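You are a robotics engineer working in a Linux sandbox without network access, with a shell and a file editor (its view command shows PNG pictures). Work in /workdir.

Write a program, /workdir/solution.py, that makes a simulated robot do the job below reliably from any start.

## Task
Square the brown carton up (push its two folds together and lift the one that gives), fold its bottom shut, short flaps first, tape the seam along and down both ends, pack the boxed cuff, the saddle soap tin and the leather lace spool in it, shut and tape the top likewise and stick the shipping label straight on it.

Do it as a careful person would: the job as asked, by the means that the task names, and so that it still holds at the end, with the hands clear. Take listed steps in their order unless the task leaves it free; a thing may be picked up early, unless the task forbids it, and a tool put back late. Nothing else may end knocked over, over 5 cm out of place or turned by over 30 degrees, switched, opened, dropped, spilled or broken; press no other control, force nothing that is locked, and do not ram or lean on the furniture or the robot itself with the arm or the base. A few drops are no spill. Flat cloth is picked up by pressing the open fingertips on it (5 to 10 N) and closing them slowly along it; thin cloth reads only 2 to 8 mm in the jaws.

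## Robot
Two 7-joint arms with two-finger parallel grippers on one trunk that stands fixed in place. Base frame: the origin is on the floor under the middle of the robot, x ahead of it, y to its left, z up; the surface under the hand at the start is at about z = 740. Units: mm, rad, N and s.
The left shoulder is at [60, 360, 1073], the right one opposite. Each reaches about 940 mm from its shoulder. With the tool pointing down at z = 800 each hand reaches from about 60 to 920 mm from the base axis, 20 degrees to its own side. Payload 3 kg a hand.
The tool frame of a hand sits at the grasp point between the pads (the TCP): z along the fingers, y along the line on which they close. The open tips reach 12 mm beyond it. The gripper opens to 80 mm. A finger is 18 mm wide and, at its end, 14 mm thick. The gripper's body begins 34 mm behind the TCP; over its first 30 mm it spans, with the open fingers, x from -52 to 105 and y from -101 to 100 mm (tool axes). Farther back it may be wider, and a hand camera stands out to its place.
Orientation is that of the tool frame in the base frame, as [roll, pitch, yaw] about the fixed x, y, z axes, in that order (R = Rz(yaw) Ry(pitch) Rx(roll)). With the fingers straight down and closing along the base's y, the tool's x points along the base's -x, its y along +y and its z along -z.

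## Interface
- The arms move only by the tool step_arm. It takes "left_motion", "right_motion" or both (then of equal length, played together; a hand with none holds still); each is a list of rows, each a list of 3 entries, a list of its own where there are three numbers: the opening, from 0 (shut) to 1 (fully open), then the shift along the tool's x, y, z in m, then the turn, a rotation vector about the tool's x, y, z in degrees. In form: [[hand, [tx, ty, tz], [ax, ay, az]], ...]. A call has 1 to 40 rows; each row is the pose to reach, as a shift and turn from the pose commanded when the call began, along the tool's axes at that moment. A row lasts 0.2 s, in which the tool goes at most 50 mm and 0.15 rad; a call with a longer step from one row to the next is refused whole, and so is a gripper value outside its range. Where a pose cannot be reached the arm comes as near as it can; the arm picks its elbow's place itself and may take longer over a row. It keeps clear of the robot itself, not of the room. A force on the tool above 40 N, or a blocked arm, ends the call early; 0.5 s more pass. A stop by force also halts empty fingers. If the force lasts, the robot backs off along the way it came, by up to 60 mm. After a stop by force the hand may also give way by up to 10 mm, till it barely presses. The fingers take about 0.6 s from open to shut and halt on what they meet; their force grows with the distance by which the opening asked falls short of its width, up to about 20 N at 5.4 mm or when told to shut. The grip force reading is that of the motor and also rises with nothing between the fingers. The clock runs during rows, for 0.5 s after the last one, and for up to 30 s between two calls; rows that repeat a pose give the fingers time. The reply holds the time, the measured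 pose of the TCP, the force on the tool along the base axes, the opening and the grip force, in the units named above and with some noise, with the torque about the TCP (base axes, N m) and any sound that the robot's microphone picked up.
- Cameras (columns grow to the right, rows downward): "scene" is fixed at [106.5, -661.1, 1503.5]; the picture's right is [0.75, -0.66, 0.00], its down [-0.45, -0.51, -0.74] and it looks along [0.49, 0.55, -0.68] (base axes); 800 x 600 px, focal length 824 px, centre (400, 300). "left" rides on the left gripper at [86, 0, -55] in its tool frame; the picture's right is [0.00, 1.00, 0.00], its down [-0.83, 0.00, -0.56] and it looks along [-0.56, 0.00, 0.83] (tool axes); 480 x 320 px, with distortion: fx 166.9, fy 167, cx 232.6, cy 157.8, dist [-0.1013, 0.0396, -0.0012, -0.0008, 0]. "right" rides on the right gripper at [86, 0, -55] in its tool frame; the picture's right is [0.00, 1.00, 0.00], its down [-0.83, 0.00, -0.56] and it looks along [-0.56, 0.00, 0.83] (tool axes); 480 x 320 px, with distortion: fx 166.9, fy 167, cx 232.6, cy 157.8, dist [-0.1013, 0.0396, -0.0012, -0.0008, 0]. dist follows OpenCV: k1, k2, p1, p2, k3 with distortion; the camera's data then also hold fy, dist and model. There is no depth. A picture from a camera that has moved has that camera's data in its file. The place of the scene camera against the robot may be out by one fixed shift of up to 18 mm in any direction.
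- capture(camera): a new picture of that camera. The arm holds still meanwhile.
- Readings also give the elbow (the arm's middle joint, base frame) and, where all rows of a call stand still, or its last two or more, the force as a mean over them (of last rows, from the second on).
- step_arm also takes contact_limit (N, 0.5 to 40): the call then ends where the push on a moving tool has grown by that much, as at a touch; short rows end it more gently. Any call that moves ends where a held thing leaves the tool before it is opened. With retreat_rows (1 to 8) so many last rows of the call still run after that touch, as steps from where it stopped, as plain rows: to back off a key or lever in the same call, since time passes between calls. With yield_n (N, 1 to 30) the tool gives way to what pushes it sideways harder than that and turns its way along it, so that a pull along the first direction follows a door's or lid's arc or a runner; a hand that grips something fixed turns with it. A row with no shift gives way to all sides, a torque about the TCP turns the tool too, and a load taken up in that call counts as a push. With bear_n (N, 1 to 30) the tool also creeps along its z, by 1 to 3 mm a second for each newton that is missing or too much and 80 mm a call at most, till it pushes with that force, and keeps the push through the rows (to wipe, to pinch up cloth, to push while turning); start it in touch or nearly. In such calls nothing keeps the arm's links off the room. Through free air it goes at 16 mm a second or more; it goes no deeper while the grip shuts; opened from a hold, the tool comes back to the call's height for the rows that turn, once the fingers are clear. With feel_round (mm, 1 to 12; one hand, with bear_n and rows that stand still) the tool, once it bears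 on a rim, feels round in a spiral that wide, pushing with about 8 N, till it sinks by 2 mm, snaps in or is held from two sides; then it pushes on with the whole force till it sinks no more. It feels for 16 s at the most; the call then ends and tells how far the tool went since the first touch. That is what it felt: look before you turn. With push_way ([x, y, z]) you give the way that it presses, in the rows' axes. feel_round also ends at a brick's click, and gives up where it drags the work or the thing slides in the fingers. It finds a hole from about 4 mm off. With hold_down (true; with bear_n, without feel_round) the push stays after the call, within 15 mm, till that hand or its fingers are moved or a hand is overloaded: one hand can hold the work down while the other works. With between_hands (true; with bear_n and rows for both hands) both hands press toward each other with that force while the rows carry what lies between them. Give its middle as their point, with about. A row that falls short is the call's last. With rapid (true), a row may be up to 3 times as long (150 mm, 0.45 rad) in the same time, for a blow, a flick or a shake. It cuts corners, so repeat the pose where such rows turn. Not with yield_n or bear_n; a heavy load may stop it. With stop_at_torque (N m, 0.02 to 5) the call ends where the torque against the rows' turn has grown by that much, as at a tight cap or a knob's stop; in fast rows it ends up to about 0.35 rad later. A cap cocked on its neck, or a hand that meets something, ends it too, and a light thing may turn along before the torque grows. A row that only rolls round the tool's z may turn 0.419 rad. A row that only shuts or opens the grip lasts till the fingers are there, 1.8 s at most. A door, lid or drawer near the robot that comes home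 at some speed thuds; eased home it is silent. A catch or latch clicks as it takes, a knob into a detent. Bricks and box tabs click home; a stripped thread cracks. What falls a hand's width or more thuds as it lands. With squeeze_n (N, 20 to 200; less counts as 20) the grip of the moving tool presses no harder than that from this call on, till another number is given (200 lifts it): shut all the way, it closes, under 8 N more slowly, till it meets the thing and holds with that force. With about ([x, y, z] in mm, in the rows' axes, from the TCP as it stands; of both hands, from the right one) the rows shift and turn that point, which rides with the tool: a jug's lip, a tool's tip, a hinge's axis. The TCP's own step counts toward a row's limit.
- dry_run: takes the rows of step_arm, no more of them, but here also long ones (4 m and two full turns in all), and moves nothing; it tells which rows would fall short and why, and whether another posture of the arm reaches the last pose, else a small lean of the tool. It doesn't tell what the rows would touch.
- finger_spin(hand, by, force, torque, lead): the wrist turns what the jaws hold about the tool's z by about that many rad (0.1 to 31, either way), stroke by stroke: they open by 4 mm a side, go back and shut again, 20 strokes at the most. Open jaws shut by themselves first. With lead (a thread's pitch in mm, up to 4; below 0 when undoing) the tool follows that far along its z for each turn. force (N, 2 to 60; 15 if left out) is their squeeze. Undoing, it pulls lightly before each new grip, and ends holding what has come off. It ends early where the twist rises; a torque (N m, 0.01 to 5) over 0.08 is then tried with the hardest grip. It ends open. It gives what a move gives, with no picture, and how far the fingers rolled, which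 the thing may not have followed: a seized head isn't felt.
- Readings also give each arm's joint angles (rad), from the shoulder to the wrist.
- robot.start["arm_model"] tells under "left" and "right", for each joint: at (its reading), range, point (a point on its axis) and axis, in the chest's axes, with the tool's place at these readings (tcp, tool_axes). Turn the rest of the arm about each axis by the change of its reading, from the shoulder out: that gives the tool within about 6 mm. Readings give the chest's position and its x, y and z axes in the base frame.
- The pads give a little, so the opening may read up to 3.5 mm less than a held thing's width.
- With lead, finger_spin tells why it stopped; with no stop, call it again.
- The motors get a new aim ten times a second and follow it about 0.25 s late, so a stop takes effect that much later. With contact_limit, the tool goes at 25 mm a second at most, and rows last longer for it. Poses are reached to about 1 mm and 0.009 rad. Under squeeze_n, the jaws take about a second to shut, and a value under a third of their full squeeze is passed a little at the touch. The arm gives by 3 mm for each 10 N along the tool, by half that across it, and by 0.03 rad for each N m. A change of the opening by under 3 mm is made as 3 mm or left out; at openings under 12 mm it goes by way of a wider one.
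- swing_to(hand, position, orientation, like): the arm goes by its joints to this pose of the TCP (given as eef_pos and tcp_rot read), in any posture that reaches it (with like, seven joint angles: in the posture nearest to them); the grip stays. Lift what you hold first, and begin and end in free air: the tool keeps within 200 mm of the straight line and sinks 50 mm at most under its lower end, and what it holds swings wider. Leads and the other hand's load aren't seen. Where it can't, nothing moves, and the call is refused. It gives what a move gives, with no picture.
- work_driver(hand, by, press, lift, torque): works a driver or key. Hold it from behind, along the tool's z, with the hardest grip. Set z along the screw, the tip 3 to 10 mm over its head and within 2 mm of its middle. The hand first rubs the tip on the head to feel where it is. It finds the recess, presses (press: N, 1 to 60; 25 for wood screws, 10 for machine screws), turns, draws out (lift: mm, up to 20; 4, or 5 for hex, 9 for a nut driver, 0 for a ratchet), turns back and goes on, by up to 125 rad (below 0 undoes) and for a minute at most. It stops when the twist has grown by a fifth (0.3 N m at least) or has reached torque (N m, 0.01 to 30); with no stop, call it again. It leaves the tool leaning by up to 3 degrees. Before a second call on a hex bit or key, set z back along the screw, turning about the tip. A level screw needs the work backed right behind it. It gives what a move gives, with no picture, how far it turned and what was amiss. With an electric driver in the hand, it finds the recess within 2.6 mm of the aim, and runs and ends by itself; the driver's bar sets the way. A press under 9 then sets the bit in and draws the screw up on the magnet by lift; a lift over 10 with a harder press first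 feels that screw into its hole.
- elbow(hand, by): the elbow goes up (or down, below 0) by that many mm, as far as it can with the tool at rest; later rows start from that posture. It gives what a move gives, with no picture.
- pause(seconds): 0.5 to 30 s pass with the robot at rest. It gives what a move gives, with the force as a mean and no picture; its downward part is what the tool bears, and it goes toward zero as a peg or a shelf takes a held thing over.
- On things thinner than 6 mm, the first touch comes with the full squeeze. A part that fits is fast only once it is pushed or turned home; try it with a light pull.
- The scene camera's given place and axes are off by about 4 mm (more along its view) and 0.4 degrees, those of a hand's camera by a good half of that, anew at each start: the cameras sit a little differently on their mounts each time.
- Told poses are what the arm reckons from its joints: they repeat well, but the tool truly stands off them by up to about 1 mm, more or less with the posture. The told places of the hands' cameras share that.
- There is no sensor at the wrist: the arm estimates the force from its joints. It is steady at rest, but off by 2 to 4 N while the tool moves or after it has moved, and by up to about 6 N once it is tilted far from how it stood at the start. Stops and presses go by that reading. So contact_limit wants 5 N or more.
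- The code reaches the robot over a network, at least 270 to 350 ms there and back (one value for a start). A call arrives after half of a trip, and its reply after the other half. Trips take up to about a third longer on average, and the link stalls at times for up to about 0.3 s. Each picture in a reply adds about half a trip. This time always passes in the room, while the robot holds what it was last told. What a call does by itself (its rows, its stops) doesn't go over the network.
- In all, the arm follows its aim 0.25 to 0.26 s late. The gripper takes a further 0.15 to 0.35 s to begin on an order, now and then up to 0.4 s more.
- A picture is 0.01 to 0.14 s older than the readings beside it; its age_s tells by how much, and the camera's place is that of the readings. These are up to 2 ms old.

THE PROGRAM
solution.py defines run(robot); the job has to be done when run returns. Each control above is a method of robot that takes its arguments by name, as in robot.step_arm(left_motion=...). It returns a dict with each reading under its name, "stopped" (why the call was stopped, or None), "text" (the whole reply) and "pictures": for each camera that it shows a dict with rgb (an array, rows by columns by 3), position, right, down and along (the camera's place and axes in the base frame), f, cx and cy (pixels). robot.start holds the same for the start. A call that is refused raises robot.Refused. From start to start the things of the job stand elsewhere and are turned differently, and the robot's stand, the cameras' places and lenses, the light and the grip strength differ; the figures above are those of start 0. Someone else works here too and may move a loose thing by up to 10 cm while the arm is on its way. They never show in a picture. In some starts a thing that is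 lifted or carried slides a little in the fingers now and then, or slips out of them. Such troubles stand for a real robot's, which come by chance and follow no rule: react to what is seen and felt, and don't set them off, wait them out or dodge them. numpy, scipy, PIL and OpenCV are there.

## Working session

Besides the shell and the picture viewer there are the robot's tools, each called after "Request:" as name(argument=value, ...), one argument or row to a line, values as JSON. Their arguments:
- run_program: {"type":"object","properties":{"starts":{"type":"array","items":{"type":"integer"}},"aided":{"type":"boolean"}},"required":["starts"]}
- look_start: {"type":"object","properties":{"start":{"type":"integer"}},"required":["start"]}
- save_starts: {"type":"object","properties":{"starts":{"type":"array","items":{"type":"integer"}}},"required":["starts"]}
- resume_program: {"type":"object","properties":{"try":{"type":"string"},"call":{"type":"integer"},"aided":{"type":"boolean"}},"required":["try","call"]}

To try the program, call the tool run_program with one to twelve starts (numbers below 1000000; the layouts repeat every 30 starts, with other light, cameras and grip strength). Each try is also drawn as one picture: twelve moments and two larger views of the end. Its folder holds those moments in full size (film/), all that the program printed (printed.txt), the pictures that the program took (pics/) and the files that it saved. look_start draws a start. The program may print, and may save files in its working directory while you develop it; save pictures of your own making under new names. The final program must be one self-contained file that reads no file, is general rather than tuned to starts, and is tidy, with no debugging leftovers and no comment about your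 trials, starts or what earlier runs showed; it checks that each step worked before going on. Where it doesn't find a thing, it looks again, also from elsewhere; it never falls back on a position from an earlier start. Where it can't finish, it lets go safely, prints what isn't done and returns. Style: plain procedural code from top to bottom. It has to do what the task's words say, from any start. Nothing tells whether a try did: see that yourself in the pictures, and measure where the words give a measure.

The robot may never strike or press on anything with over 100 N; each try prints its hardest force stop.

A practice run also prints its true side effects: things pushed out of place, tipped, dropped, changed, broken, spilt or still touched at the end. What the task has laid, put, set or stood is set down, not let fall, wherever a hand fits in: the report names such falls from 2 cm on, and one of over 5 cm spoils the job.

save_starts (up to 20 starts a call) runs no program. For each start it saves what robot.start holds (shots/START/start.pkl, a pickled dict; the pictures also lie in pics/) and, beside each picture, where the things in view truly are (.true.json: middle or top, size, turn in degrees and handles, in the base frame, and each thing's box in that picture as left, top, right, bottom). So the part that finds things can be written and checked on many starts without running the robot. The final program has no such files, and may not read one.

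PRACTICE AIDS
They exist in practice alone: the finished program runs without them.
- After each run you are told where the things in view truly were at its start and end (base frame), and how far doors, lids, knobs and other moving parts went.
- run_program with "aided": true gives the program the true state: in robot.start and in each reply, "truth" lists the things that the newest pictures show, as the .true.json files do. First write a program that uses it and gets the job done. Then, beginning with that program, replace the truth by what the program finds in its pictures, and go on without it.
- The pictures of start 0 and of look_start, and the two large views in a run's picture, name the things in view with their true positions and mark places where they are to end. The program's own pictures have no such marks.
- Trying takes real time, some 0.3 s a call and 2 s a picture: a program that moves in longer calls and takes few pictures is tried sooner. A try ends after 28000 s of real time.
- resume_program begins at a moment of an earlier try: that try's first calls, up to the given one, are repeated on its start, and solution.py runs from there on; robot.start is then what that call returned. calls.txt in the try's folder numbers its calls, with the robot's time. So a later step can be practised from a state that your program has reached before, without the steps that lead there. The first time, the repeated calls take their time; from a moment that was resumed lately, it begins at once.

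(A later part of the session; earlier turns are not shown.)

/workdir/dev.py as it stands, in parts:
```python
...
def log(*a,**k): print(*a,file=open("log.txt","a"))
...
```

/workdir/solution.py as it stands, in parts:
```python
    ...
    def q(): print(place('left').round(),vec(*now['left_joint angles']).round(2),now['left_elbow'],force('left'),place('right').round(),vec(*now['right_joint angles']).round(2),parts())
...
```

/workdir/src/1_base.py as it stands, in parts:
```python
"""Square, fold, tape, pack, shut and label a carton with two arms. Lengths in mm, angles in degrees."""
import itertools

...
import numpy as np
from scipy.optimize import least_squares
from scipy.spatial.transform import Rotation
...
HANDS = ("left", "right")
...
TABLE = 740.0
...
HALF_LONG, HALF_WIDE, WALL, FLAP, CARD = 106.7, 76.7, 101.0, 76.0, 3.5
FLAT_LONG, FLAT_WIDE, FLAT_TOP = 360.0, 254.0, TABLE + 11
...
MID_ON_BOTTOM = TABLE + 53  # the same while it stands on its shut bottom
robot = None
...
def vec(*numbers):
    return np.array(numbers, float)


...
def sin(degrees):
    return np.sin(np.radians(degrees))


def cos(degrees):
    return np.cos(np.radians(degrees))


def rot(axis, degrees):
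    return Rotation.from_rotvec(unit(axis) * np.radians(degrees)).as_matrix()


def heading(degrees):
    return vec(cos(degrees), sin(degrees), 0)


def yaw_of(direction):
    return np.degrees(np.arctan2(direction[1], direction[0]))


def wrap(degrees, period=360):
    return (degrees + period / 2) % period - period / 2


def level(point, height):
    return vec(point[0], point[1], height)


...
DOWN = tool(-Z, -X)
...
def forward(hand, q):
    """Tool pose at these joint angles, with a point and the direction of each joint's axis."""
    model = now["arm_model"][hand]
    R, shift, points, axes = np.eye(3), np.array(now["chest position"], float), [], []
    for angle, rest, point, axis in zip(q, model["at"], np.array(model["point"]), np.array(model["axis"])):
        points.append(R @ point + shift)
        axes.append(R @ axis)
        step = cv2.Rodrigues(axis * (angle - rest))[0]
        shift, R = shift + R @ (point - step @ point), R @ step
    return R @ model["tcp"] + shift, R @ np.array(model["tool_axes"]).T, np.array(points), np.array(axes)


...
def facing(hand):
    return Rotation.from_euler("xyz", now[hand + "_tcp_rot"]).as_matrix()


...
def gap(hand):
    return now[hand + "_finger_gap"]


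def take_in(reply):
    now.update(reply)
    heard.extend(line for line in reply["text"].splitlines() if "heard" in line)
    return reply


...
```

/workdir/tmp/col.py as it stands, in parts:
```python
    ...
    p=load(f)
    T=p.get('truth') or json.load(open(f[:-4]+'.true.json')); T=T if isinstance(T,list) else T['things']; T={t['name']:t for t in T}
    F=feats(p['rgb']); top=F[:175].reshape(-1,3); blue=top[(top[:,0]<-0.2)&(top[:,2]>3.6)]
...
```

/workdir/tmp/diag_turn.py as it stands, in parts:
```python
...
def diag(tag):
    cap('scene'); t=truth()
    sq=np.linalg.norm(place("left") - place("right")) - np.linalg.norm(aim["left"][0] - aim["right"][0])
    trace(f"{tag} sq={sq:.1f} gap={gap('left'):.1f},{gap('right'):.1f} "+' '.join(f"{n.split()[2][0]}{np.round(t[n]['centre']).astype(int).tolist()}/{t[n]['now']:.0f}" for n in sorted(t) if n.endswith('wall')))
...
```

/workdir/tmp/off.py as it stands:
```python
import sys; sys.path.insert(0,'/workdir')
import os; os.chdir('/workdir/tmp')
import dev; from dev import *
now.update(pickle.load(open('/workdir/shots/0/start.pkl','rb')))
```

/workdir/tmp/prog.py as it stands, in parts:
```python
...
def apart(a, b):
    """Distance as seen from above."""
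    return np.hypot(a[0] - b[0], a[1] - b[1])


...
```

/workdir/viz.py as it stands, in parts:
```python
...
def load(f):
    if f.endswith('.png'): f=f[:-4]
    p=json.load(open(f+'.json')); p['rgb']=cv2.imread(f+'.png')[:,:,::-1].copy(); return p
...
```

View /workdir/tmp/a.png

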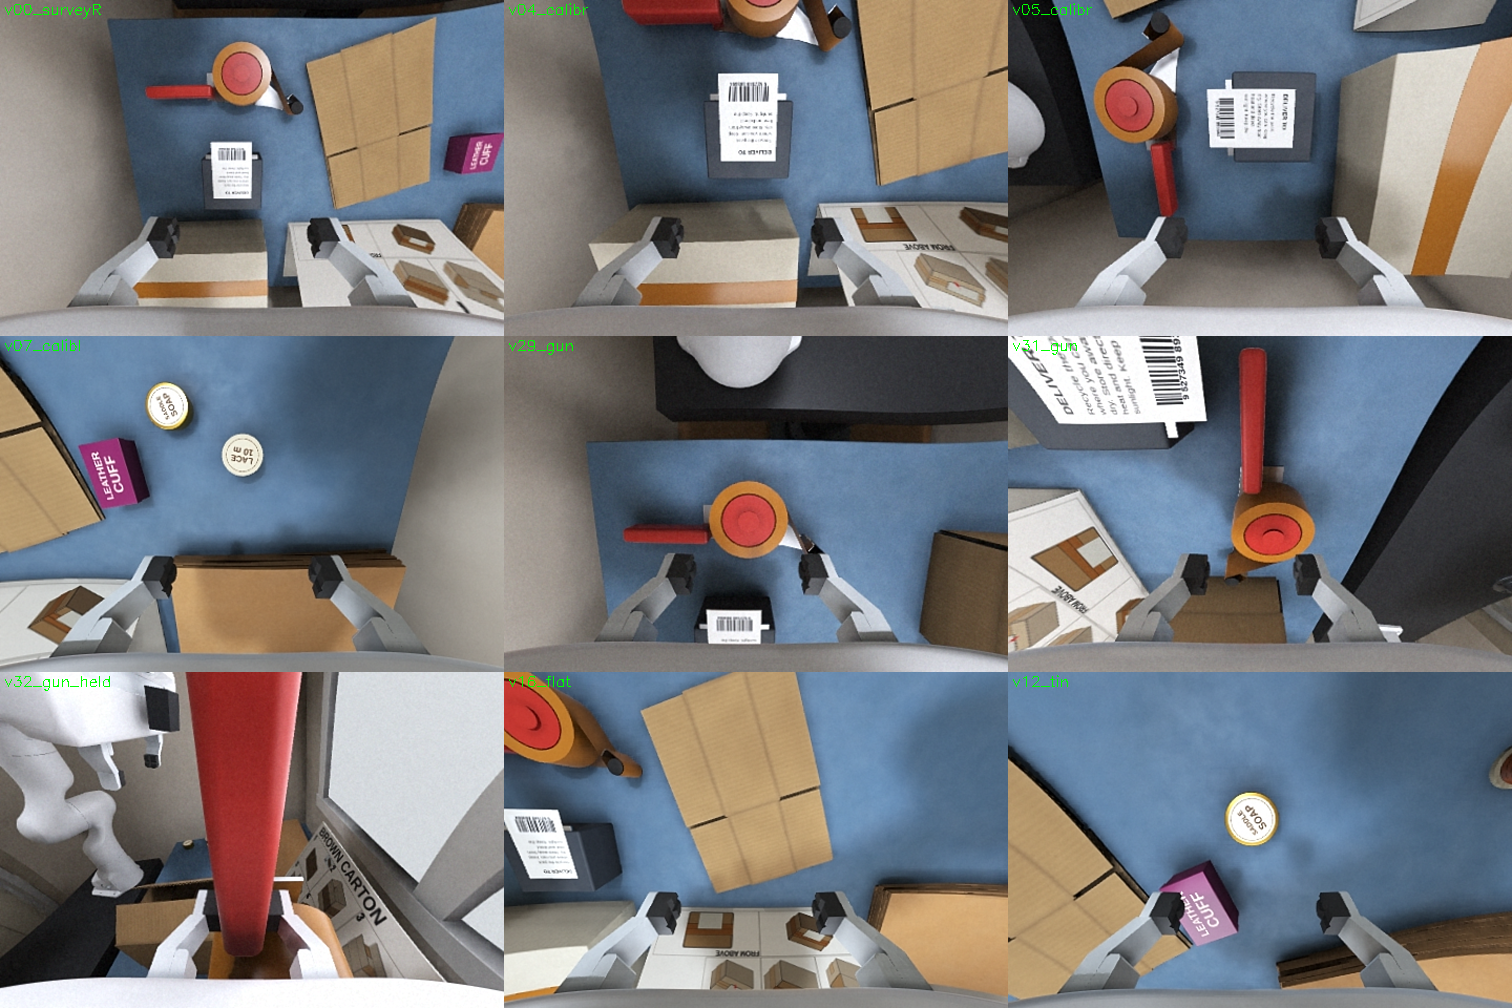

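```bash
cd /workdir && cat > src/2_sight.py <<'E'

# ---------------------------------------------------------------- shapes

GOODS = {"boxed cuff": (85, 55, 36), "saddle soap tin": (54, 54, 27), "leather lace spool": (50, 50, 36)}
LABEL_LONG, LABEL_WIDE, LABEL_TOP, TAB = 114.0, 76.0, TABLE + 75, 38.0

# A shape is a colour, the height of its main outline and convex solids: along it, to its left, and height.
Shape = collections.namedtuple("Shape", "colour height solids")
Sighting = collections.namedtuple("Sighting", "centre along match cover")


def block(xs, ys, zs):
    return np.array(list(itertools.product(xs, ys, zs)), float)


def slab(length, width, low, high):
    return block((-length / 2, length / 2), (-width / 2, width / 2), (low, high))


def disc(radius, centre):
    return np.array([centre + radius * heading(angle) for angle in range(0, 360, 15)])


def open_carton(mid, short, long):
    """The carton with its short and long upper flaps folded in by these angles."""
    solids = []
    for out, half, width, hinge, angle in ((X, HALF_LONG, HALF_WIDE, 47, short), (Y, HALF_WIDE, HALF_LONG, 51, long)):
        for side in (out, -out):
            edge = np.array([(half + CARD / 2) * side + way * width * np.cross(Z, side) for way in (-1, 1)])
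            top = edge + (mid + hinge) * Z
            solids += [np.vstack([edge + TABLE * Z, top]),
                       np.vstack([top, top + FLAP * (Z * cos(angle) - side * sin(angle))])]
    if mid == MID_ON_BOTTOM:
        solids.append(slab(2 * HALF_LONG, 2 * HALF_WIDE, TABLE, TABLE))
    return Shape("card", mid + 51 + FLAP * min(cos(short), cos(long)), solids)


FLAT = Shape("card", FLAT_TOP, [slab(FLAT_LONG, FLAT_WIDE, FLAT_TOP - 3, FLAT_TOP)])
LYING = Shape("card", TABLE + 157, [slab(217, FLAT_WIDE, TABLE, TABLE + 157)])
ON_ITS_END = Shape("card", TABLE + 217, [block((-126, 53), (-78, 78), (TABLE, TABLE + 217))])
CUFF = Shape("magenta", TABLE + 36, [slab(85, 55, TABLE, TABLE + 36)])
GUN = Shape("red", TABLE + 50, [disc(38, vec(75, 28, TABLE + 55)), block((-114, 15), (-11, 11), (TABLE + 15, TABLE + 43))])
LABEL = Shape("pale", LABEL_TOP, [slab(LABEL_LONG, LABEL_WIDE, LABEL_TOP, LABEL_TOP)])
LEAFLET = Shape("pale", TABLE + 20, [np.vstack([block([0], (-210, 210), [TABLE]), block([26], (-210, 210), [TABLE + 45])])])


def lid(name):
    width, _, height = GOODS[name]
    return Shape("pale", TABLE + height, [disc(min(width / 2, 25), (TABLE + height) * Z)])


# ---------------------------------------------------------------- seeing

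CAMERA = vec(86, 0, -55)
LOOK = rot(Y, 19) @ DOWN
camera_error = {hand: np.zeros(3) for hand in HANDS}


def ramp(value, no, yes):
    return np.clip(2 * (value - no) / (yes - no) - 1, -1, 1)


def likeness(colour, warm, green, light):
    """From -1 to 1: how well pixels match a colour. Warmth, greenness and lightness count from the table's blue."""
    tests = {"table": [(warm, 0.22, 0.08)],
             "card": [(warm, 0.2, 0.8), (green, -0.25, -0.1)],
             "magenta": [(green, -0.05, -0.35), (warm, 1.3, 1.0)],
             "red": [(green, -0.05, -0.3), (warm, 0.3, 0.9)],
             "yellow": [(green, 0.08, 0.16)],
             "pale": [(warm, 0.08, 0.28), (warm, 0.9, 0.7), (light, -0.15, 0.35), (green, -0.2, -0.1)]}
    return np.min([ramp(*test) for test in tests[colour]], axis=0)


def with_colours(picture):
    red, green, blue = np.log(cv2.GaussianBlur(np.float32(picture["rgb"]), (0, 0), 0.5) + 6).transpose(2, 0, 1)
    colours = np.dstack([red - blue, green - (red + blue) / 2, (red + green + blue) / 3])
    lit = colours[colours[..., 2] > 3.5]
    bluest = lit[lit[:, 0] < np.percentile(lit[:, 0], 6) + 0.06]
    return {**picture, "colours": colours - np.median(bluest, axis=0)}


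def snap(hand):
    picture = with_colours(take_in(robot.capture(camera=hand))["pictures"][hand])
    return {**picture, "position": picture["position"] + facing(hand) @ camera_error[hand], "gap": gap(hand)}


def top_view(picture, origin, reach, scale):
    """The colours as they lie on the level plane round the origin (columns along x, rows along y), and where they are seen."""
    steps = np.arange(-round(reach * scale), round(reach * scale) + 1) / scale
    rays = origin + steps[None, :, None] * X + steps[:, None, None] * Y - picture["position"]
    depth = np.maximum(rays @ picture["along"], 1)
    x, y = rays @ picture["right"] / depth, rays @ picture["down"] / depth
    k1, k2, p1, p2, k3 = picture["dist"]
    r2 = np.minimum(x * x + y * y, 4)
    stretch = 1 + r2 * (k1 + r2 * (k2 + r2 * k3))
    column = picture["cx"] + picture["f"] * (x * stretch + 2 * p1 * x * y + p2 * (r2 + 2 * x * x))
    row = picture["cy"] + picture["fy"] * (y * stretch + 2 * p2 * x * y + p1 * (r2 + 2 * y * y))
    past_the_hand = (y < 0.22) | (y < 0.7) & (np.abs(x) < picture["gap"] / 200 - 0.05)
    seen = past_the_hand & (r2 < 4) & (row > 1) & (column > 1) & (column < picture["rgb"].shape[1] - 2)
    view = cv2.remap(picture["colours"], np.float32(column), np.float32(row), cv2.INTER_LINEAR)
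    return view.transpose(2, 0, 1), np.float32(seen)


def silhouette(picture, shape, pose, origin, reach, scale):
    """The shape at (x, y, yaw, shear) as top_view would show it."""
    x, y, yaw, shear = pose
    axes, eye, half = np.array([heading(yaw), heading(yaw + 90 + shear), Z]), picture["position"], round(reach * scale)
    mask = np.zeros((2 * half + 1, 2 * half + 1), np.uint8)
    for solid in shape.solids:
        rays = solid @ axes + vec(x, y, 0) - eye
        pixels = (eye + rays * (origin[2] - eye[2]) / rays[:, 2:] - origin)[:, :2] * scale + half
        cv2.fillConvexPoly(mask, cv2.convexHull(np.int32(np.round(16 * pixels))), 1, cv2.LINE_8, 4)
    return mask


def blur(image, seen, sigma):
    return cv2.GaussianBlur(image * seen, (0, 0), sigma) / (cv2.GaussianBlur(seen, (0, 0), sigma) + 1e-3)


def with_border(mask, width):
    """Weights that sum to one inside the mask and to minus one in a band round it."""
    band = cv2.dilate(mask, cv2.getStructuringElement(cv2.MORPH_ELLIPSE, (2 * width + 1,) * 2)) - mask
    return np.float32(mask / mask.sum() - band / band.sum())


def locate(picture, shape, guess, reach, yaws=(0,), allowed=None):
    """Fit a shape to the picture within reach of the guess, starting from the best of these yaws."""
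    radius = max(np.hypot(*solid[:, :2].T).max() for solid in shape.solids)
    size, pose = 1.35 * radius + 25, vec(guess[0], guess[1], 0, 0)
    scale = min(0.5, 70 / radius)
    for stray in (reach, 15):
        origin = level(pose, shape.height)
        view, seen = top_view(picture, origin, size + stray, scale)
        colour, best = likeness(shape.colour, *view) * seen, -np.inf
        for yaw in yaws:
            mask = silhouette(picture, shape, (*origin[:2], yaw, 0), origin, size, scale)
            scores = cv2.matchTemplate(np.float32(colour), with_border(mask, round(12 * scale)), cv2.TM_CCORR)
            steps = (np.arange(len(scores)) - len(scores) // 2) / scale
            xs, ys = np.meshgrid(origin[0] + steps, origin[1] + steps)
            if allowed:
                scores[~allowed(xs, ys)] = -2
            if scores.max() > best:
                best, pose = scores.max(), vec(xs.flat[scores.argmax()], ys.flat[scores.argmax()], yaw, 0)

    origin, scale = level(pose, shape.height), min(3.0, 200 / radius)
    view, seen = top_view(picture, origin, size, scale)
    colour = np.float32(likeness(shape.colour, *view))
    edges = (blur(colour, seen, scale) - blur(colour, seen, 6 * scale)) * seen
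    steps = np.diag([4, 4, 200 / radius, 2])[:2 if len(yaws) == 1 else 4 if len(shape.solids) > 4 else 3]

    def misfit(change):
        return -edges[silhouette(picture, shape, pose + change @ steps, origin, size, scale) > 0].sum()

    for _ in range(2):
        simplex = np.vstack([np.eye(len(steps)), np.zeros(len(steps))]) - 0.25
        pose = pose + minimize(misfit, simplex[-1], method="Nelder-Mead",
                               options={"initial_simplex": simplex, "xatol": 0.02, "fatol": np.inf}).x @ steps
    mask = silhouette(picture, shape, pose, origin, size, scale)
    match = (with_border(mask, round(12 * scale)) * colour * seen).sum() / 2
    return Sighting(level(pose, TABLE), heading(pose[2]), match, (mask * colour * seen).sum() / scale ** 2)
E
sed -i 's/^import itertools/import collections\nimport itertools/; s/from scipy.optimize import least_squares/from scipy.optimize import least_squares, minimize/' src/1_base.py
sed -i '/^LABEL_LONG, LABEL_TOP, TAB = /,+2d' src/3_job.py; grep -n -A4 "the label$" src/3_job.py
cat > tmp/vis.py <<'E'
from off import *
import viz,time
def pic(f):
    p=viz.load('/workdir/'+f if f[0]!='/' else f)
    for k in('position','right','down','along'): p[k]=np.array(p[k],float)
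    p=with_colours(p); p['gap']=p.get('gap',80 if 'gun' not in f else 52)
    T=p.get('truth') or json.load(open(f.replace('.png','')+'.true.json')); T=T if isinstance(T,list) else T['things']
    p['T']={t['name']:t for t in T}; return p
def files(pat): return sorted(glob.glob('/workdir/'+pat))
def draw(p,shape,s,reach=None,scale=1,shear=0,tag=''):
    radius=max(np.hypot(*q[:,:2].T).max() for q in shape.solids); reach=reach or 1.35*radius+25; scale=150/reach
    o=level(s.centre,shape.height); view,seen=top_view(p,o,reach,scale)
    rgb,_=top_view({**p,'colours':p['rgb']},o,reach,scale); rgb=np.ascontiguousarray(rgb.transpose(1,2,0)[...,::-1])
    L=np.uint8(127+127*likeness(shape.colour,*view)*seen); L=np.dstack([L]*3)
    m=silhouette(p,shape,(*s.centre[:2],yaw_of(s.along),shear),o,reach,scale)
    cs,_=cv2.findContours(m,cv2.RETR_LIST,cv2.CHAIN_APPROX_NONE); cv2.drawContours(L,cs,-1,(0,0,255),1)
    cv2.putText(rgb,tag,(3,14),0,.45,(0,255,0),1)
    return np.hstack([rgb,L])[:300,:602]
def sheet(ims,cols=3,sc=0.8):
    while len(ims)%cols: ims.append(np.zeros_like(ims[0]))
    cv2.imwrite('/workdir/tmp/a.png',cv2.resize(np.vstack([np.hstack(ims[i:i+cols]) for i in range(0,len(ims),cols)]),None,fx=sc,fy=sc,interpolation=cv2.INTER_AREA))
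E
cat > tmp/t1.py <<'E'
from vis import *
ims=[]
for run in ('080_start1','080_start6','080_start41','080_start53'):
    for pat,name,shape,yaws,off in (('calibr','shipping label',LABEL,range(-60,61,6),90),('calibl','leather lace spool',lid('leather lace spool'),(0,),0)):
        out=[]
        for f in files(f'runs/{run}/v*{pat}.png'):
            p=pic(f); t=p['T'][name]; t0=time.time()
            s=locate(p,shape,vec(*t['centre'])+vec(20,-15,0),35,yaws)
            out.append(f"{(s.centre-t['centre'])[:2].round(1)} {wrap(yaw_of(s.along)-t['yaw']-off) if off else 0:.1f} m={s.match:.2f}")
        ims.append(draw(p,shape,s)); print(run,pat,' | '.join(out),round(time.time()-t0,2))
sheet(ims,2)
E
cd tmp && python3 t1.py
```

```text
559:# ---------------------------------------------------------------- the label
560-
561-def tab_pose(fold, along, roll, bend=62, jaws=0, pitch=62):
562-    """The right hand with the edge of the label's end tab, bent up from the fold, in the middle of its rear pad."""
563-    slope, normal = along * cos(pitch) - Z * sin(pitch), along * sin(pitch) + Z * cos(pitch)
080_start1 calibr [ 2.3 -0.6] -0.2 m=0.73 | [ 1.  -2.3] -0.0 m=0.70 | [-0.9  1. ] 0.4 m=0.84 0.16
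080_start1 calibl [ 3.1 -1.3] 0.0 m=0.95 | [-0.5 -3.2] 0.0 m=0.93 | [0.5 2.4] 0.0 m=0.93 0.03
080_start6 calibr [-1.6 -1. ] 0.1 m=0.80 | [-0.8  0.6] 0.2 m=0.82 | [-0.  -1.4] 0.4 m=0.85 0.17
080_start6 calibl [-3.  -0.3] 0.0 m=0.90 | [0.  3.8] 0.0 m=0.91 | [ 1.1 -3. ] 0.0 m=0.90 0.04
080_start41 calibr [ 1.5 -2.1] -0.1 m=0.81 | [-1.1 -2.2] -0.0 m=0.88 | [1.1 0.7] 0.1 m=0.89 0.17
080_start41 calibl [ 1.4 -2.3] 0.0 m=0.90 | [-1.9 -1.6] 0.0 m=0.91 | [1.7 1.5] 0.0 m=0.91 0.04
080_start53 calibr [-1.4 -2.1] -1.0 m=0.73 | [-0.6 -0.3] -0.2 m=0.78 | [ 2. -1.] 0.1 m=0.81 0.17
080_start53 calibl [ 0.1 -3.8] 0.0 m=0.85 | [-3.5  0.4] 0.0 m=0.90 | [ 5.4 -0.3] 0.0 m=0.88 0.04
```

View /workdir/tmp/a.png

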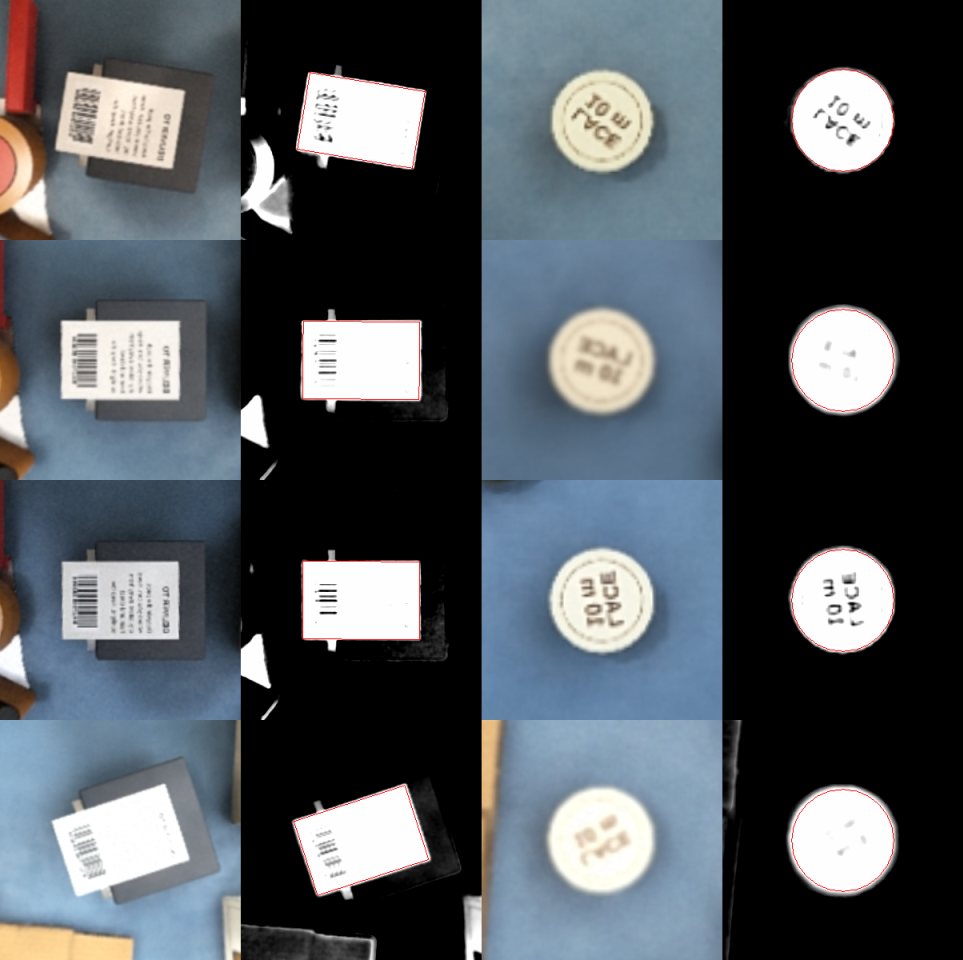

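```bash
cd /workdir && python3 - <<'E'
s=open('src/2_sight.py').read()
s=s.replace("""    edges = (blur(colour, seen, scale) - blur(colour, seen, 6 * scale)) * seen
""","""    unprinted = cv2.morphologyEx(colour, cv2.MORPH_CLOSE, brush(round(3 * scale)))
    edges = (blur(unprinted, seen, scale) - blur(unprinted, seen, 6 * scale)) * seen
""")
s=s.replace("""def with_border(mask, width):
""","""def brush(radius):
    return cv2.getStructuringElement(cv2.MORPH_ELLIPSE, (2 * radius + 1, 2 * radius + 1))


def with_border(mask, width):
""").replace("cv2.getStructuringElement(cv2.MORPH_ELLIPSE, (2 * width + 1,) * 2)","brush(width)")
open('src/2_sight.py','w').write(s)
E
cat >> tmp/vis.py <<'E'
def calib(run,h):
    fs=files(f'runs/{run}/v*calib{h}.png')
    if not fs: return np.zeros(3)
    name,shape,yaws=('shipping label',LABEL,range(-60,61,6)) if h=='r' else ('leather lace spool',lid('leather lace spool'),(0,))
    A,b=[],[]
    for f,yaw in zip(fs,(0,-90,90)):
        p=pic(f); s=locate(p,shape,vec(*p['T'][name]['centre']),20,yaws); A.append(np.hstack([np.eye(2),rot(Z,yaw)[:2,:2]])); b.append(s.centre[:2])
    a=np.linalg.lstsq(np.vstack(A),np.hstack(b),rcond=None)[0][2:]
    return -LOOK.T@vec(*a,0)
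def fix(p,e): p['position']=p['position']+np.array(p['tcp'][1])@e; return p
E
cat > tmp/t2.py <<'E'
from vis import *
import re
ims=[]
for run in sys.argv[1:]:
    e=calib(run,'l')
    L=[re.match(r'\[\d+\] box ([a-z ]+): \[\s*([-\d.]+)\s+([-\d.]+)\] off .* yaw ([-\d]+) .* z=([\d.]+)',l) for l in open(f'/workdir/runs/{run}/log.txt')]; L=[m for m in L if m]
    for m,f in zip(L,files(f'runs/{run}/v*_high.png')):
        st=m[1]; c=vec(float(m[2]),float(m[3]),TABLE); yaw=float(m[4]); mid=MID_ON_BOTTOM if float(m[5])<800 else MID_ON_FLAPS; sp=38*(mid==MID_ON_BOTTOM)
        shape={'lying':LYING,'on its end':ON_ITS_END}.get(st) or open_carton(mid,*{'standing':(0,0),'upright':(0,0),'spread':(0,-38),'packed':(0,-38),'short flaps in':(92,-sp),'half shut':(92,46)}.get(st,(90,90)))
        p=fix(pic(f),e); t0=time.time()
        s=locate(p,shape,c+vec(20,-15,0),50,yaw+np.arange(-22,26,4))
        print(run[4:],f'{st:15s}',(s.centre-c)[:2].round(1),f'{wrap(yaw_of(s.along)-yaw):.1f} m={s.match:.2f} t={time.time()-t0:.1f}')
        ims.append(draw(p,shape,s,tag=st))
sheet(ims[:18],3)
E
cd tmp && python3 t2.py 080_start41 080_start53
```

```text
start41 lying           [0.8 0.9] -0.0 m=0.92 t=0.1
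start41 standing        [ 0.2 -1.9] -0.5 m=0.85 t=0.2
start41 short flaps in  [-0.5 -1.7] 0.4 m=0.85 t=0.1
start41 short flaps in  [-0.9 -0.8] 0.2 m=0.84 t=0.2
start41 half shut       [-0.6 -1.6] -0.1 m=0.81 t=0.1
start41 shut            [-0.2 -1.7] -0.5 m=0.87 t=0.1
start41 bottom up       [-0.2 -1.2] -0.4 m=0.86 t=0.1
start41 on its end      [ 1.8 -5. ] -0.0 m=0.95 t=0.1
start41 upright         [-0.5 -1.8] 0.6 m=0.90 t=0.2
start41 spread          [-0.1 -0.6] 0.5 m=0.91 t=0.1
start41 packed          [-0.  -0.9] 0.5 m=0.85 t=0.1
start41 packed          [ 0.1 -0.5] -1.0 m=0.82 t=0.1
start41 short flaps in  [-0.5 -1.2] -0.6 m=0.86 t=0.1
start41 short flaps in  [ 0.1 -0.7] 0.0 m=0.89 t=0.1
start41 half shut       [ 0.  -1.3] 0.8 m=0.91 t=0.2
start41 shut            [ 0.7 -1.6] 0.6 m=0.90 t=0.1
start41 labelled        [-0.3 -1.5] -0.4 m=0.77 t=0.2
start53 lying           [0.9 2.5] -0.2 m=0.85 t=0.1
start53 standing        [ 0.4 -0.9] -0.2 m=0.81 t=0.1
start53 short flaps in  [-0. -1.] -0.1 m=0.81 t=0.1
start53 short flaps in  [-0.3  0.3] 0.3 m=0.77 t=0.2
start53 half shut       [-0.7 -0. ] 0.0 m=0.77 t=0.1
start53 shut            [ 0.5 -0. ] 0.4 m=0.80 t=0.1
start53 bottom up       [ 0.4 -0.4] 0.5 m=0.84 t=0.1
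start53 on its end      [ 1.1 -5.7] 0.7 m=0.93 t=0.1
start53 upright         [-0.5 -1.1] 0.4 m=0.89 t=0.1
start53 spread          [0.1 0.3] 0.6 m=0.91 t=0.1
start53 packed          [ 0.8 -0.8] 1.1 m=0.85 t=0.2
start53 packed          [ 0.9 -0.4] -0.4 m=0.81 t=0.1
start53 short flaps in  [ 1.1 -0.3] -0.3 m=0.81 t=0.1
start53 short flaps in  [0.3 0.3] 0.5 m=0.88 t=0.1
start53 half shut       [-0.1 -1. ] 0.3 m=0.89 t=0.1
start53 shut            [ 0.6 -0.8] 0.3 m=0.88 t=0.1
start53 labelled        [0.7 0.4] 0.0 m=0.67 t=0.1
```

View /workdir/tmp/a.png

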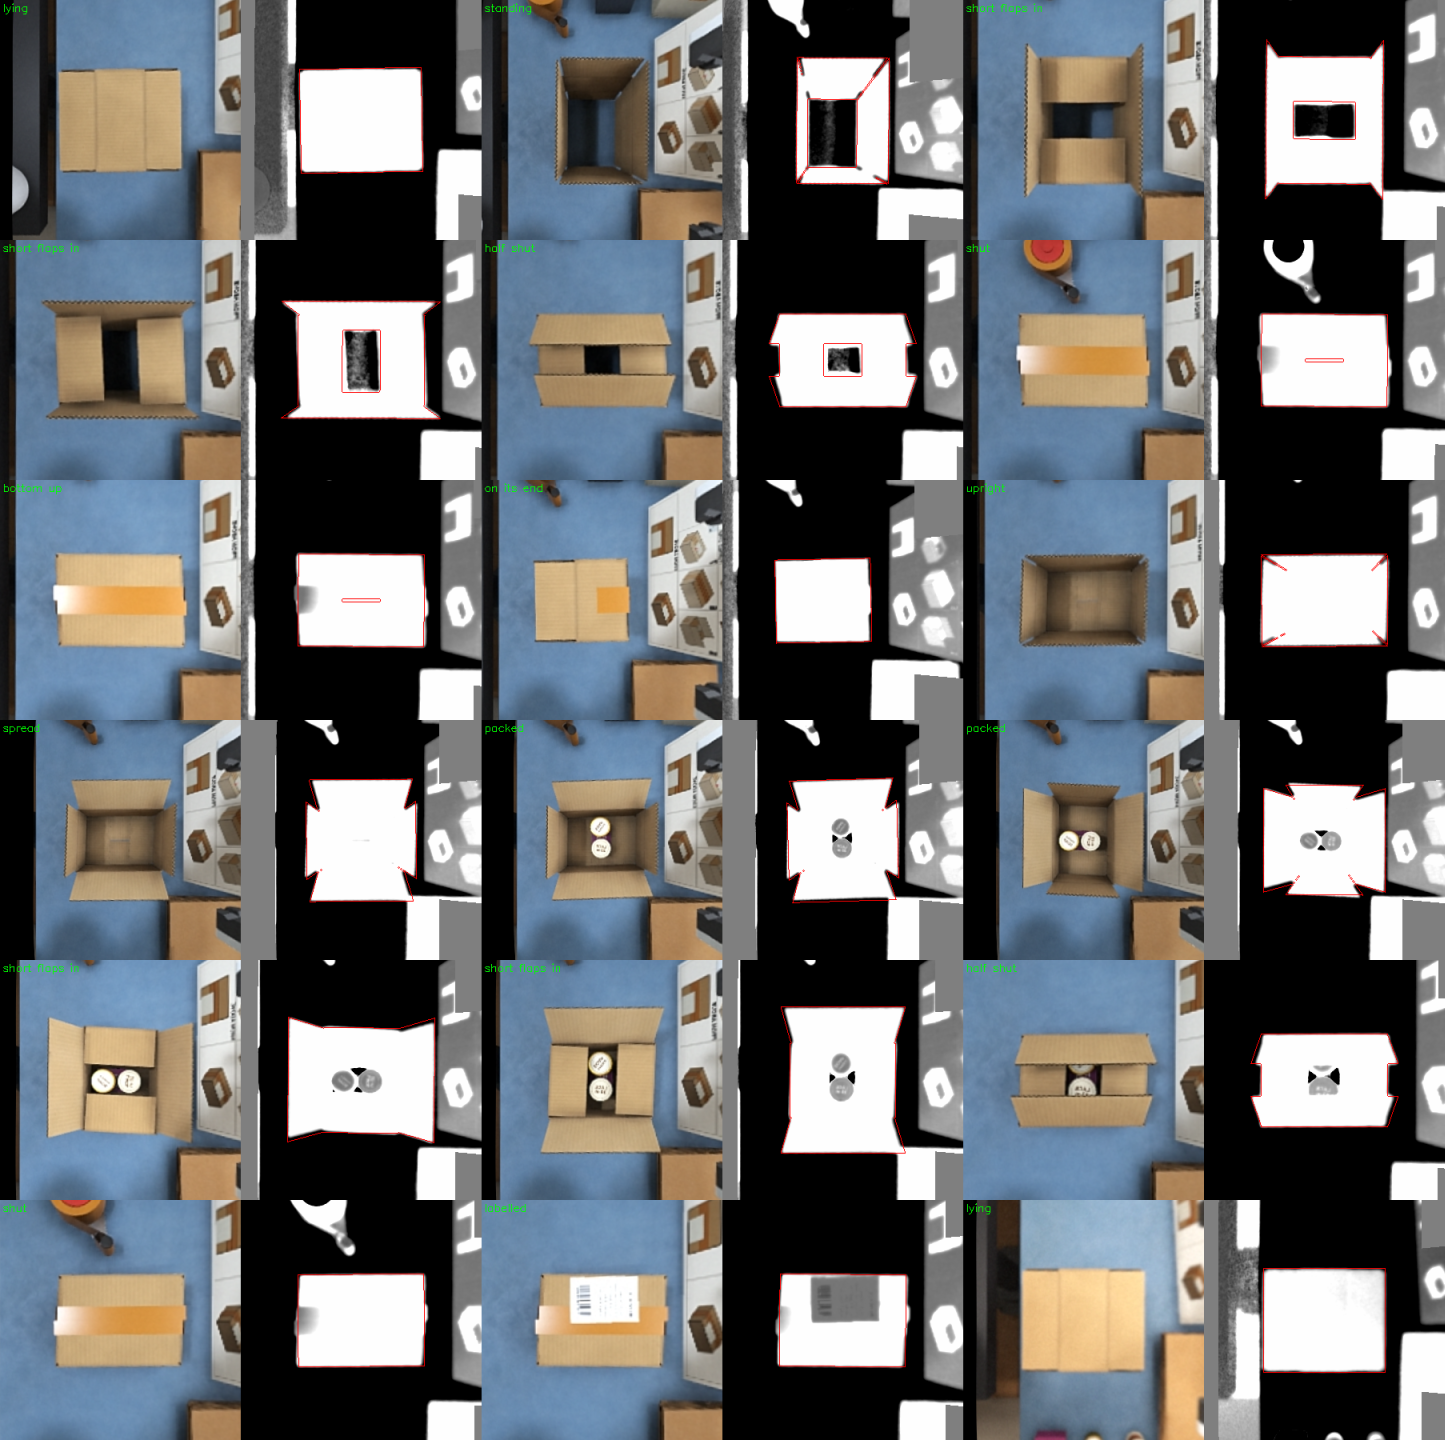

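```bash
cd /workdir && cat > tmp/t3.py <<'E'
from vis import *
def yellow(p,s,name):
    o=level(s.centre,TABLE+GOODS[name][2]); view,seen=top_view(p,o,32,1)
    r=np.hypot(*np.mgrid[-32:33,-32:33]); ring=(r>21)&(r<31)
    return np.percentile(view[1][ring],90)
R=collections.defaultdict(list)
fs=files('shots/*/pics/000_left.png')+files('runs/0[678]*/v0[12]_survey*.png')+files('runs/0[678]*/v*_tin.png')+files('runs/0[678]*/v*_spool.png')+files('runs/0[678]*/v*_cuff.png')+files('runs/0[678]*/v*calibl.png')+files('runs/0[678]*/v*packed.png')
bad=[]
for f in fs:
    p=pic(f); kind='start' if 'shots' in f else 'survey' if 'survey' in f else 'packed' if 'packed' in f else 'near'
    for n in GOODS:
        if n not in p['T']: continue
        t=p['T'][n]; c=vec(*t['centre']); shape=CUFF if 'cuff' in n else lid(n)
        if kind=='packed':
            if 'cuff' in n or c[2]<780: continue
            shape=Shape('pale',shape.height+40,[shape.solids[0]+40*Z])
        if top_view(p,level(c,shape.height),45,.2)[1].mean()<0.97: continue
        s=locate(p,shape,c+vec(5,5,0),15 if kind=='packed' else 25,range(0,180,10) if 'cuff' in n else (0,))
        if kind=='packed': y=yellow({**p,'position':p['position']-40*Z},s,n)
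        else: y=yellow(p,s,n)
        R[kind,n].append([apart(s.centre,c),abs(wrap(yaw_of(s.along)-t['yaw'],180)) if 'cuff' in n else y,s.match])
        if s.match<0.55 or apart(s.centre,c)>8: bad.append(draw(p,shape,s,tag=f[9:24]+f' {s.match:.2f}'))
for k,v in sorted(R.items()):
    v=np.array(v); print(k,len(v),*[np.percentile(v[:,i],[0,5,50,95,100]).round(2) for i in range(3)])
print(len(bad)); sheet(bad[:12] or [np.zeros((9,9,3),np.uint8)],3,.7)
E
cd tmp && python3 t3.py
```

```text
('near', 'boxed cuff') 33 [0.63 1.11 2.53 5.37 6.18] [0.03 0.11 0.52 1.01 1.19] [0.69 0.7  0.82 0.89 0.89]
('near', 'leather lace spool') 57 [0.62 0.93 2.67 3.94 5.46] [-0.   -0.    0.01  0.03  0.03] [0.45 0.56 0.88 0.94 0.95]
('near', 'saddle soap tin') 39 [0.89 1.32 2.88 5.44 6.4 ] [0.08 0.09 0.17 0.22 0.27] [0.46 0.58 0.82 0.9  0.92]
('packed', 'leather lace spool') 12 [0.88 1.06 2.33 4.2  4.29] [0.02 0.02 0.03 0.08 0.1 ] [0.87 0.88 0.9  0.93 0.94]
('packed', 'saddle soap tin') 14 [1.22 1.25 2.79 5.94 6.19] [0.13 0.14 0.2  0.23 0.24] [0.84 0.84 0.89 0.95 0.95]
('start', 'boxed cuff') 38 [0.93 1.33 3.   6.55 7.29] [0.02 0.06 0.41 0.82 1.3 ] [0.59 0.68 0.84 0.89 0.91]
('start', 'leather lace spool') 56 [0.28 0.54 2.87 6.95 8.87] [-0.01 -0.    0.01  0.03  0.05] [0.75 0.77 0.86 0.91 0.93]
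('start', 'saddle soap tin') 54 [0.85 1.15 3.24 6.46 7.28] [0.05 0.08 0.13 0.25 0.3 ] [0.65 0.67 0.84 0.91 0.92]
('survey', 'boxed cuff') 22 [0.96 1.23 4.04 6.1  6.13] [0.02 0.1  0.56 1.33 1.79] [0.66 0.66 0.85 0.91 0.91]
('survey', 'leather lace spool') 22 [0.82 0.89 3.69 6.99 7.32] [-0.01 -0.01  0.01  0.02  0.02] [0.72 0.79 0.86 0.91 0.91]
('survey', 'saddle soap tin') 17 [0.62 1.14 2.75 5.35 6.87] [0.03 0.03 0.09 0.24 0.25] [0.79 0.79 0.85 0.91 0.91]
6
```

View /workdir/tmp/a.png

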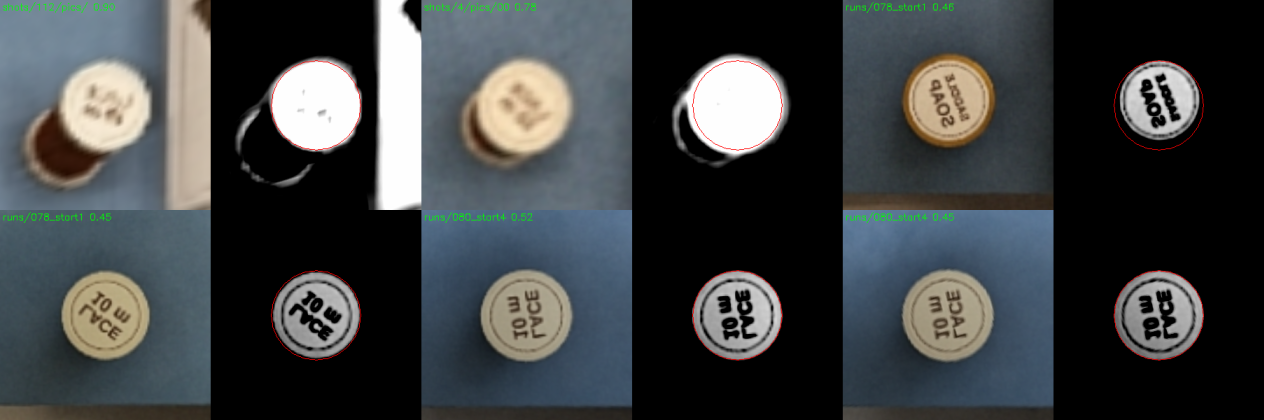

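```bash
cd /workdir && python3 - <<'E'
s=open('src/2_sight.py').read()
s=s.replace('''def lid(name):
    width, _, height = GOODS[name]
    return Shape("pale", TABLE + height, [disc(min(width / 2, 25), (TABLE + height) * Z)])
''','''def lid(name, floor=TABLE):
    top = floor + GOODS[name][2]
    return Shape("pale", top, [disc(23 if name == TIN else 25, top * Z)])
''')
s=s.replace('''GOODS = {"boxed cuff": (85, 55, 36), "saddle soap tin": (54, 54, 27), "leather lace spool": (50, 50, 36)}''',
'''CUFF, TIN, SPOOL = "boxed cuff", "saddle soap tin", "leather lace spool"
GOODS = {CUFF: (85, 55, 36), TIN: (54, 54, 27), SPOOL: (50, 50, 36)}''')
s=s.replace('CUFF = Shape("magenta"','CUFF_BOX = Shape("magenta"')
s=s.replace('LABEL = Shape("pale"','LABEL = Shape("white"')
s=s.replace('''             "yellow": [(green, 0.08, 0.16)],
             "pale": [(warm, 0.08, 0.28), (warm, 0.9, 0.7), (light, -0.15, 0.35), (green, -0.2, -0.1)]}''',
'''             "pale": [(warm, 0.08, 0.28), (warm, 0.92, 0.72), (light, -0.4, 0.2), (green, -0.2, -0.1)],
             "white": [(warm, 0.08, 0.22), (warm, 0.85, 0.6), (light, -0.3, 0.6)]}''')
s=s.replace('''def blur(image''','''def colour_map(picture, colour, origin, reach, scale):
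    """The likeness to a colour in a top view, with fine print closed over."""
    view, seen = top_view(picture, origin, reach, scale)
    return cv2.morphologyEx(np.float32(likeness(colour, *view)), cv2.MORPH_CLOSE, brush(round(3 * scale))) * seen, seen


def blur(image''')
s=s.replace('''        view, seen = top_view(picture, origin, size + stray, scale)
        colour, best = likeness(shape.colour, *view) * seen, -np.inf
''','''        colour, best = colour_map(picture, shape.colour, origin, size + stray, scale)[0], -np.inf
''').replace("np.float32(colour), with_border","colour, with_border")
s=s.replace('''    view, seen = top_view(picture, origin, size, scale)
    colour = np.float32(likeness(shape.colour, *view))
    unprinted = cv2.morphologyEx(colour, cv2.MORPH_CLOSE, brush(round(3 * scale)))
    edges = (blur(unprinted, seen, scale) - blur(unprinted, seen, 6 * scale)) * seen
''','''    colour, seen = colour_map(picture, shape.colour, origin, size, scale)
    edges = (blur(colour, seen, scale) - blur(colour, seen, 6 * scale)) * seen
''').replace("* colour * seen).sum() / 2","* colour).sum() / 2").replace("(mask * colour * seen).sum()","(mask * colour).sum()")
open('src/2_sight.py','w').write(s)
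E
cat > tmp/t4.py <<'E'
from vis import *
ims=[]
for run in ('065_start1','065_start5','065_start12','065_start21','078_start17','080_start6','080_start41','080_start53'):
    L,M,Rr=[pic(files(f'runs/{run}/v*survey{k}.png')[0]) for k in 'LMR']
    T={**L['T'],**M['T'],**Rr['T']}; room=pickle.load(open(f'/workdir/runs/{run}/room.pkl','rb'))
    o=vec(450,330,TABLE); c,seen=colour_map(L,'table',o,450,0.5)
    n,lab,st,_=cv2.connectedComponentsWithStats(cv2.morphologyEx(np.uint8(c>0),cv2.MORPH_OPEN,brush(3))); k=1+st[1:,4].argmax()
    ys,xs=np.nonzero(lab==k); front,left=o[0]-450+2*np.percentile(xs,0.5),o[1]-450+2*np.percentile(ys,99.5); mid=left-620
    out=f"{run} edges {front-room['front']:.0f} {left-room['left']:.0f}"
    near=lambda xs,ys:(xs>front)&(xs<front+400)&(abs(ys-mid)<600)
    t0=time.time()
    s=locate(M,FLAT,vec(front+200,mid,0),250,range(0,180,3),near); t=T['brown carton inside']; u=heading(t['yaw']); c=level(t['top'],TABLE)+75*u+44.5*np.cross(Z,u)
    out+=f" | flat {apart(s.centre,c):.0f} {wrap(yaw_of(s.along)-t['yaw'],180):.1f} {s.match:.2f}"
    def dark(a):
        pts=[s.centre+k*a+v*np.cross(Z,a) for k in range(-37,-22) for v in (-115,-100,-85,-70,70,85,100,115)]
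        view,seen=top_view(M,level(s.centre,FLAT_TOP),140,1); ij=np.int32(np.round(np.array(pts)-s.centre+140))
        return view[2][ij[:,1],ij[:,0]].reshape(15,8).min(0).mean()-view[2][ij[:,1],ij[:,0]].mean()
    a=s.along*np.sign(s.along@u); out+=f" slot {dark(a):.2f}/{dark(-a):.2f}"
    s=locate(M,LEAFLET,vec(front+470,mid,0),150,range(-30,31,2)); foot,back=room['leaflet']
    out+=f" | leaflet {(s.centre-foot)[:2].round()} {yaw_of(s.along)-yaw_of(back):.1f} {s.match:.2f}"; ims.append(draw(M,LEAFLET,s))
    s=locate(Rr,GUN,vec(front+200,mid-350,0),300,range(0,360,6),near); t=T['red tape gun']; g=level(t['handles'][0],TABLE)+54*heading(t['yaw'])
    out+=f" | gun {(s.centre-g)[:2].round()} {wrap(yaw_of(s.along)-t['yaw']):.1f} {s.match:.2f}"; ims.append(draw(Rr,GUN,s))
    s=locate(Rr,LABEL,vec(front+200,mid-350,0),300,range(-90,90,6),near); t=T['shipping label']
    out+=f" | label {apart(s.centre,t['centre']):.0f} {wrap(yaw_of(s.along)-t['yaw']-90):.1f} {s.match:.2f}"
    s=locate(L,CUFF_BOX,vec(front+200,mid+280,0),340,range(0,180,10),near); out+=f" | cuff {apart(s.centre,T[CUFF]['centre']):.0f} {s.match:.2f} lids"
    got=[]
    for _ in range(3):
        s=locate(L,lid(SPOOL),vec(front+200,mid+280,0),340,allowed=lambda xs,ys:near(xs,ys)&np.all([np.hypot(xs-g[0],ys-g[1])>40 for g in got],axis=0)); got.append(s.centre)
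        out+=f" {min(apart(s.centre,T[n]['centre']) for n in(TIN,SPOOL)):.0f}:{s.match:.2f}"
    print(out,f'{time.time()-t0:.1f}s')
sheet(ims,4,.62)
E
cd tmp && python3 t4.py
```

```text
065_start1 edges -4 -12 | flat 6 -2.0 0.87 slot -0.39/-0.02 | leaflet [-17.  49.] -0.1 0.26 | gun [1. 2.] 0.1 0.76 | label 2 0.2 0.78 | cuff 4 0.81 lids 3:0.77 3:0.77 154:0.16 1.6s
065_start5 edges -10 -8 | flat 2 0.6 0.80 slot -0.54/-0.01 | leaflet [ -49. -117.] -0.8 0.25 | gun [ 2. -0.] 0.3 0.90 | label 2 -0.1 0.76 | cuff 2 0.86 lids 7:0.83 0:0.74 205:0.16 1.3s
065_start12 edges -6 -10 | flat 5 0.6 0.94 slot -0.32/-0.01 | leaflet [-19.  86.] -1.1 0.21 | gun [2. 3.] -1.2 0.82 | label 0 -0.7 0.81 | cuff 1 0.67 lids 0:0.72 2:0.69 225:0.09 1.4s
065_start21 edges -12 -2 | flat 4 -0.7 0.82 slot -0.76/-0.01 | leaflet [ 5. 77.] -0.0 0.27 | gun [-1. -2.] 0.2 0.89 | label 5 -0.4 0.75 | cuff 4 0.78 lids 4:0.86 4:0.69 173:0.12 1.3s
078_start17 edges -2 -14 | flat 9 -0.8 0.86 slot -0.50/-0.01 | leaflet [30.  9.] -25.2 0.29 | gun [-4. -4.] 0.0 0.69 | label 5 0.1 0.83 | cuff 2 0.92 lids 2:0.86 4:0.76 111:0.07 1.4s
080_start6 edges -14 -4 | flat 4 -0.1 0.94 slot -0.25/-0.01 | leaflet [-23.   4.] -1.2 0.20 | gun [-1. -1.] -0.1 0.88 | label 2 0.1 0.84 | cuff 4 0.68 lids 4:0.78 5:0.77 209:0.21 1.5s
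080_start41 edges -8 -8 | flat 4 0.1 0.93 slot -0.66/-0.01 | leaflet [ 10. -35.] -31.1 0.26 | gun [ 1. -0.] -0.4 0.90 | label 2 0.0 0.88 | cuff 6 0.91 lids 4:0.82 3:0.83 228:0.11 1.6s
080_start53 edges -10 -10 | flat 7 0.0 0.91 slot -0.23/-0.01 | leaflet [ 85. -75.] 9.5 0.23 | gun [-2. -1.] -0.4 0.67 | label 2 -1.0 0.44 | cuff 4 0.71 lids 7:0.73 152:0.27 161:0.14 1.4s
```

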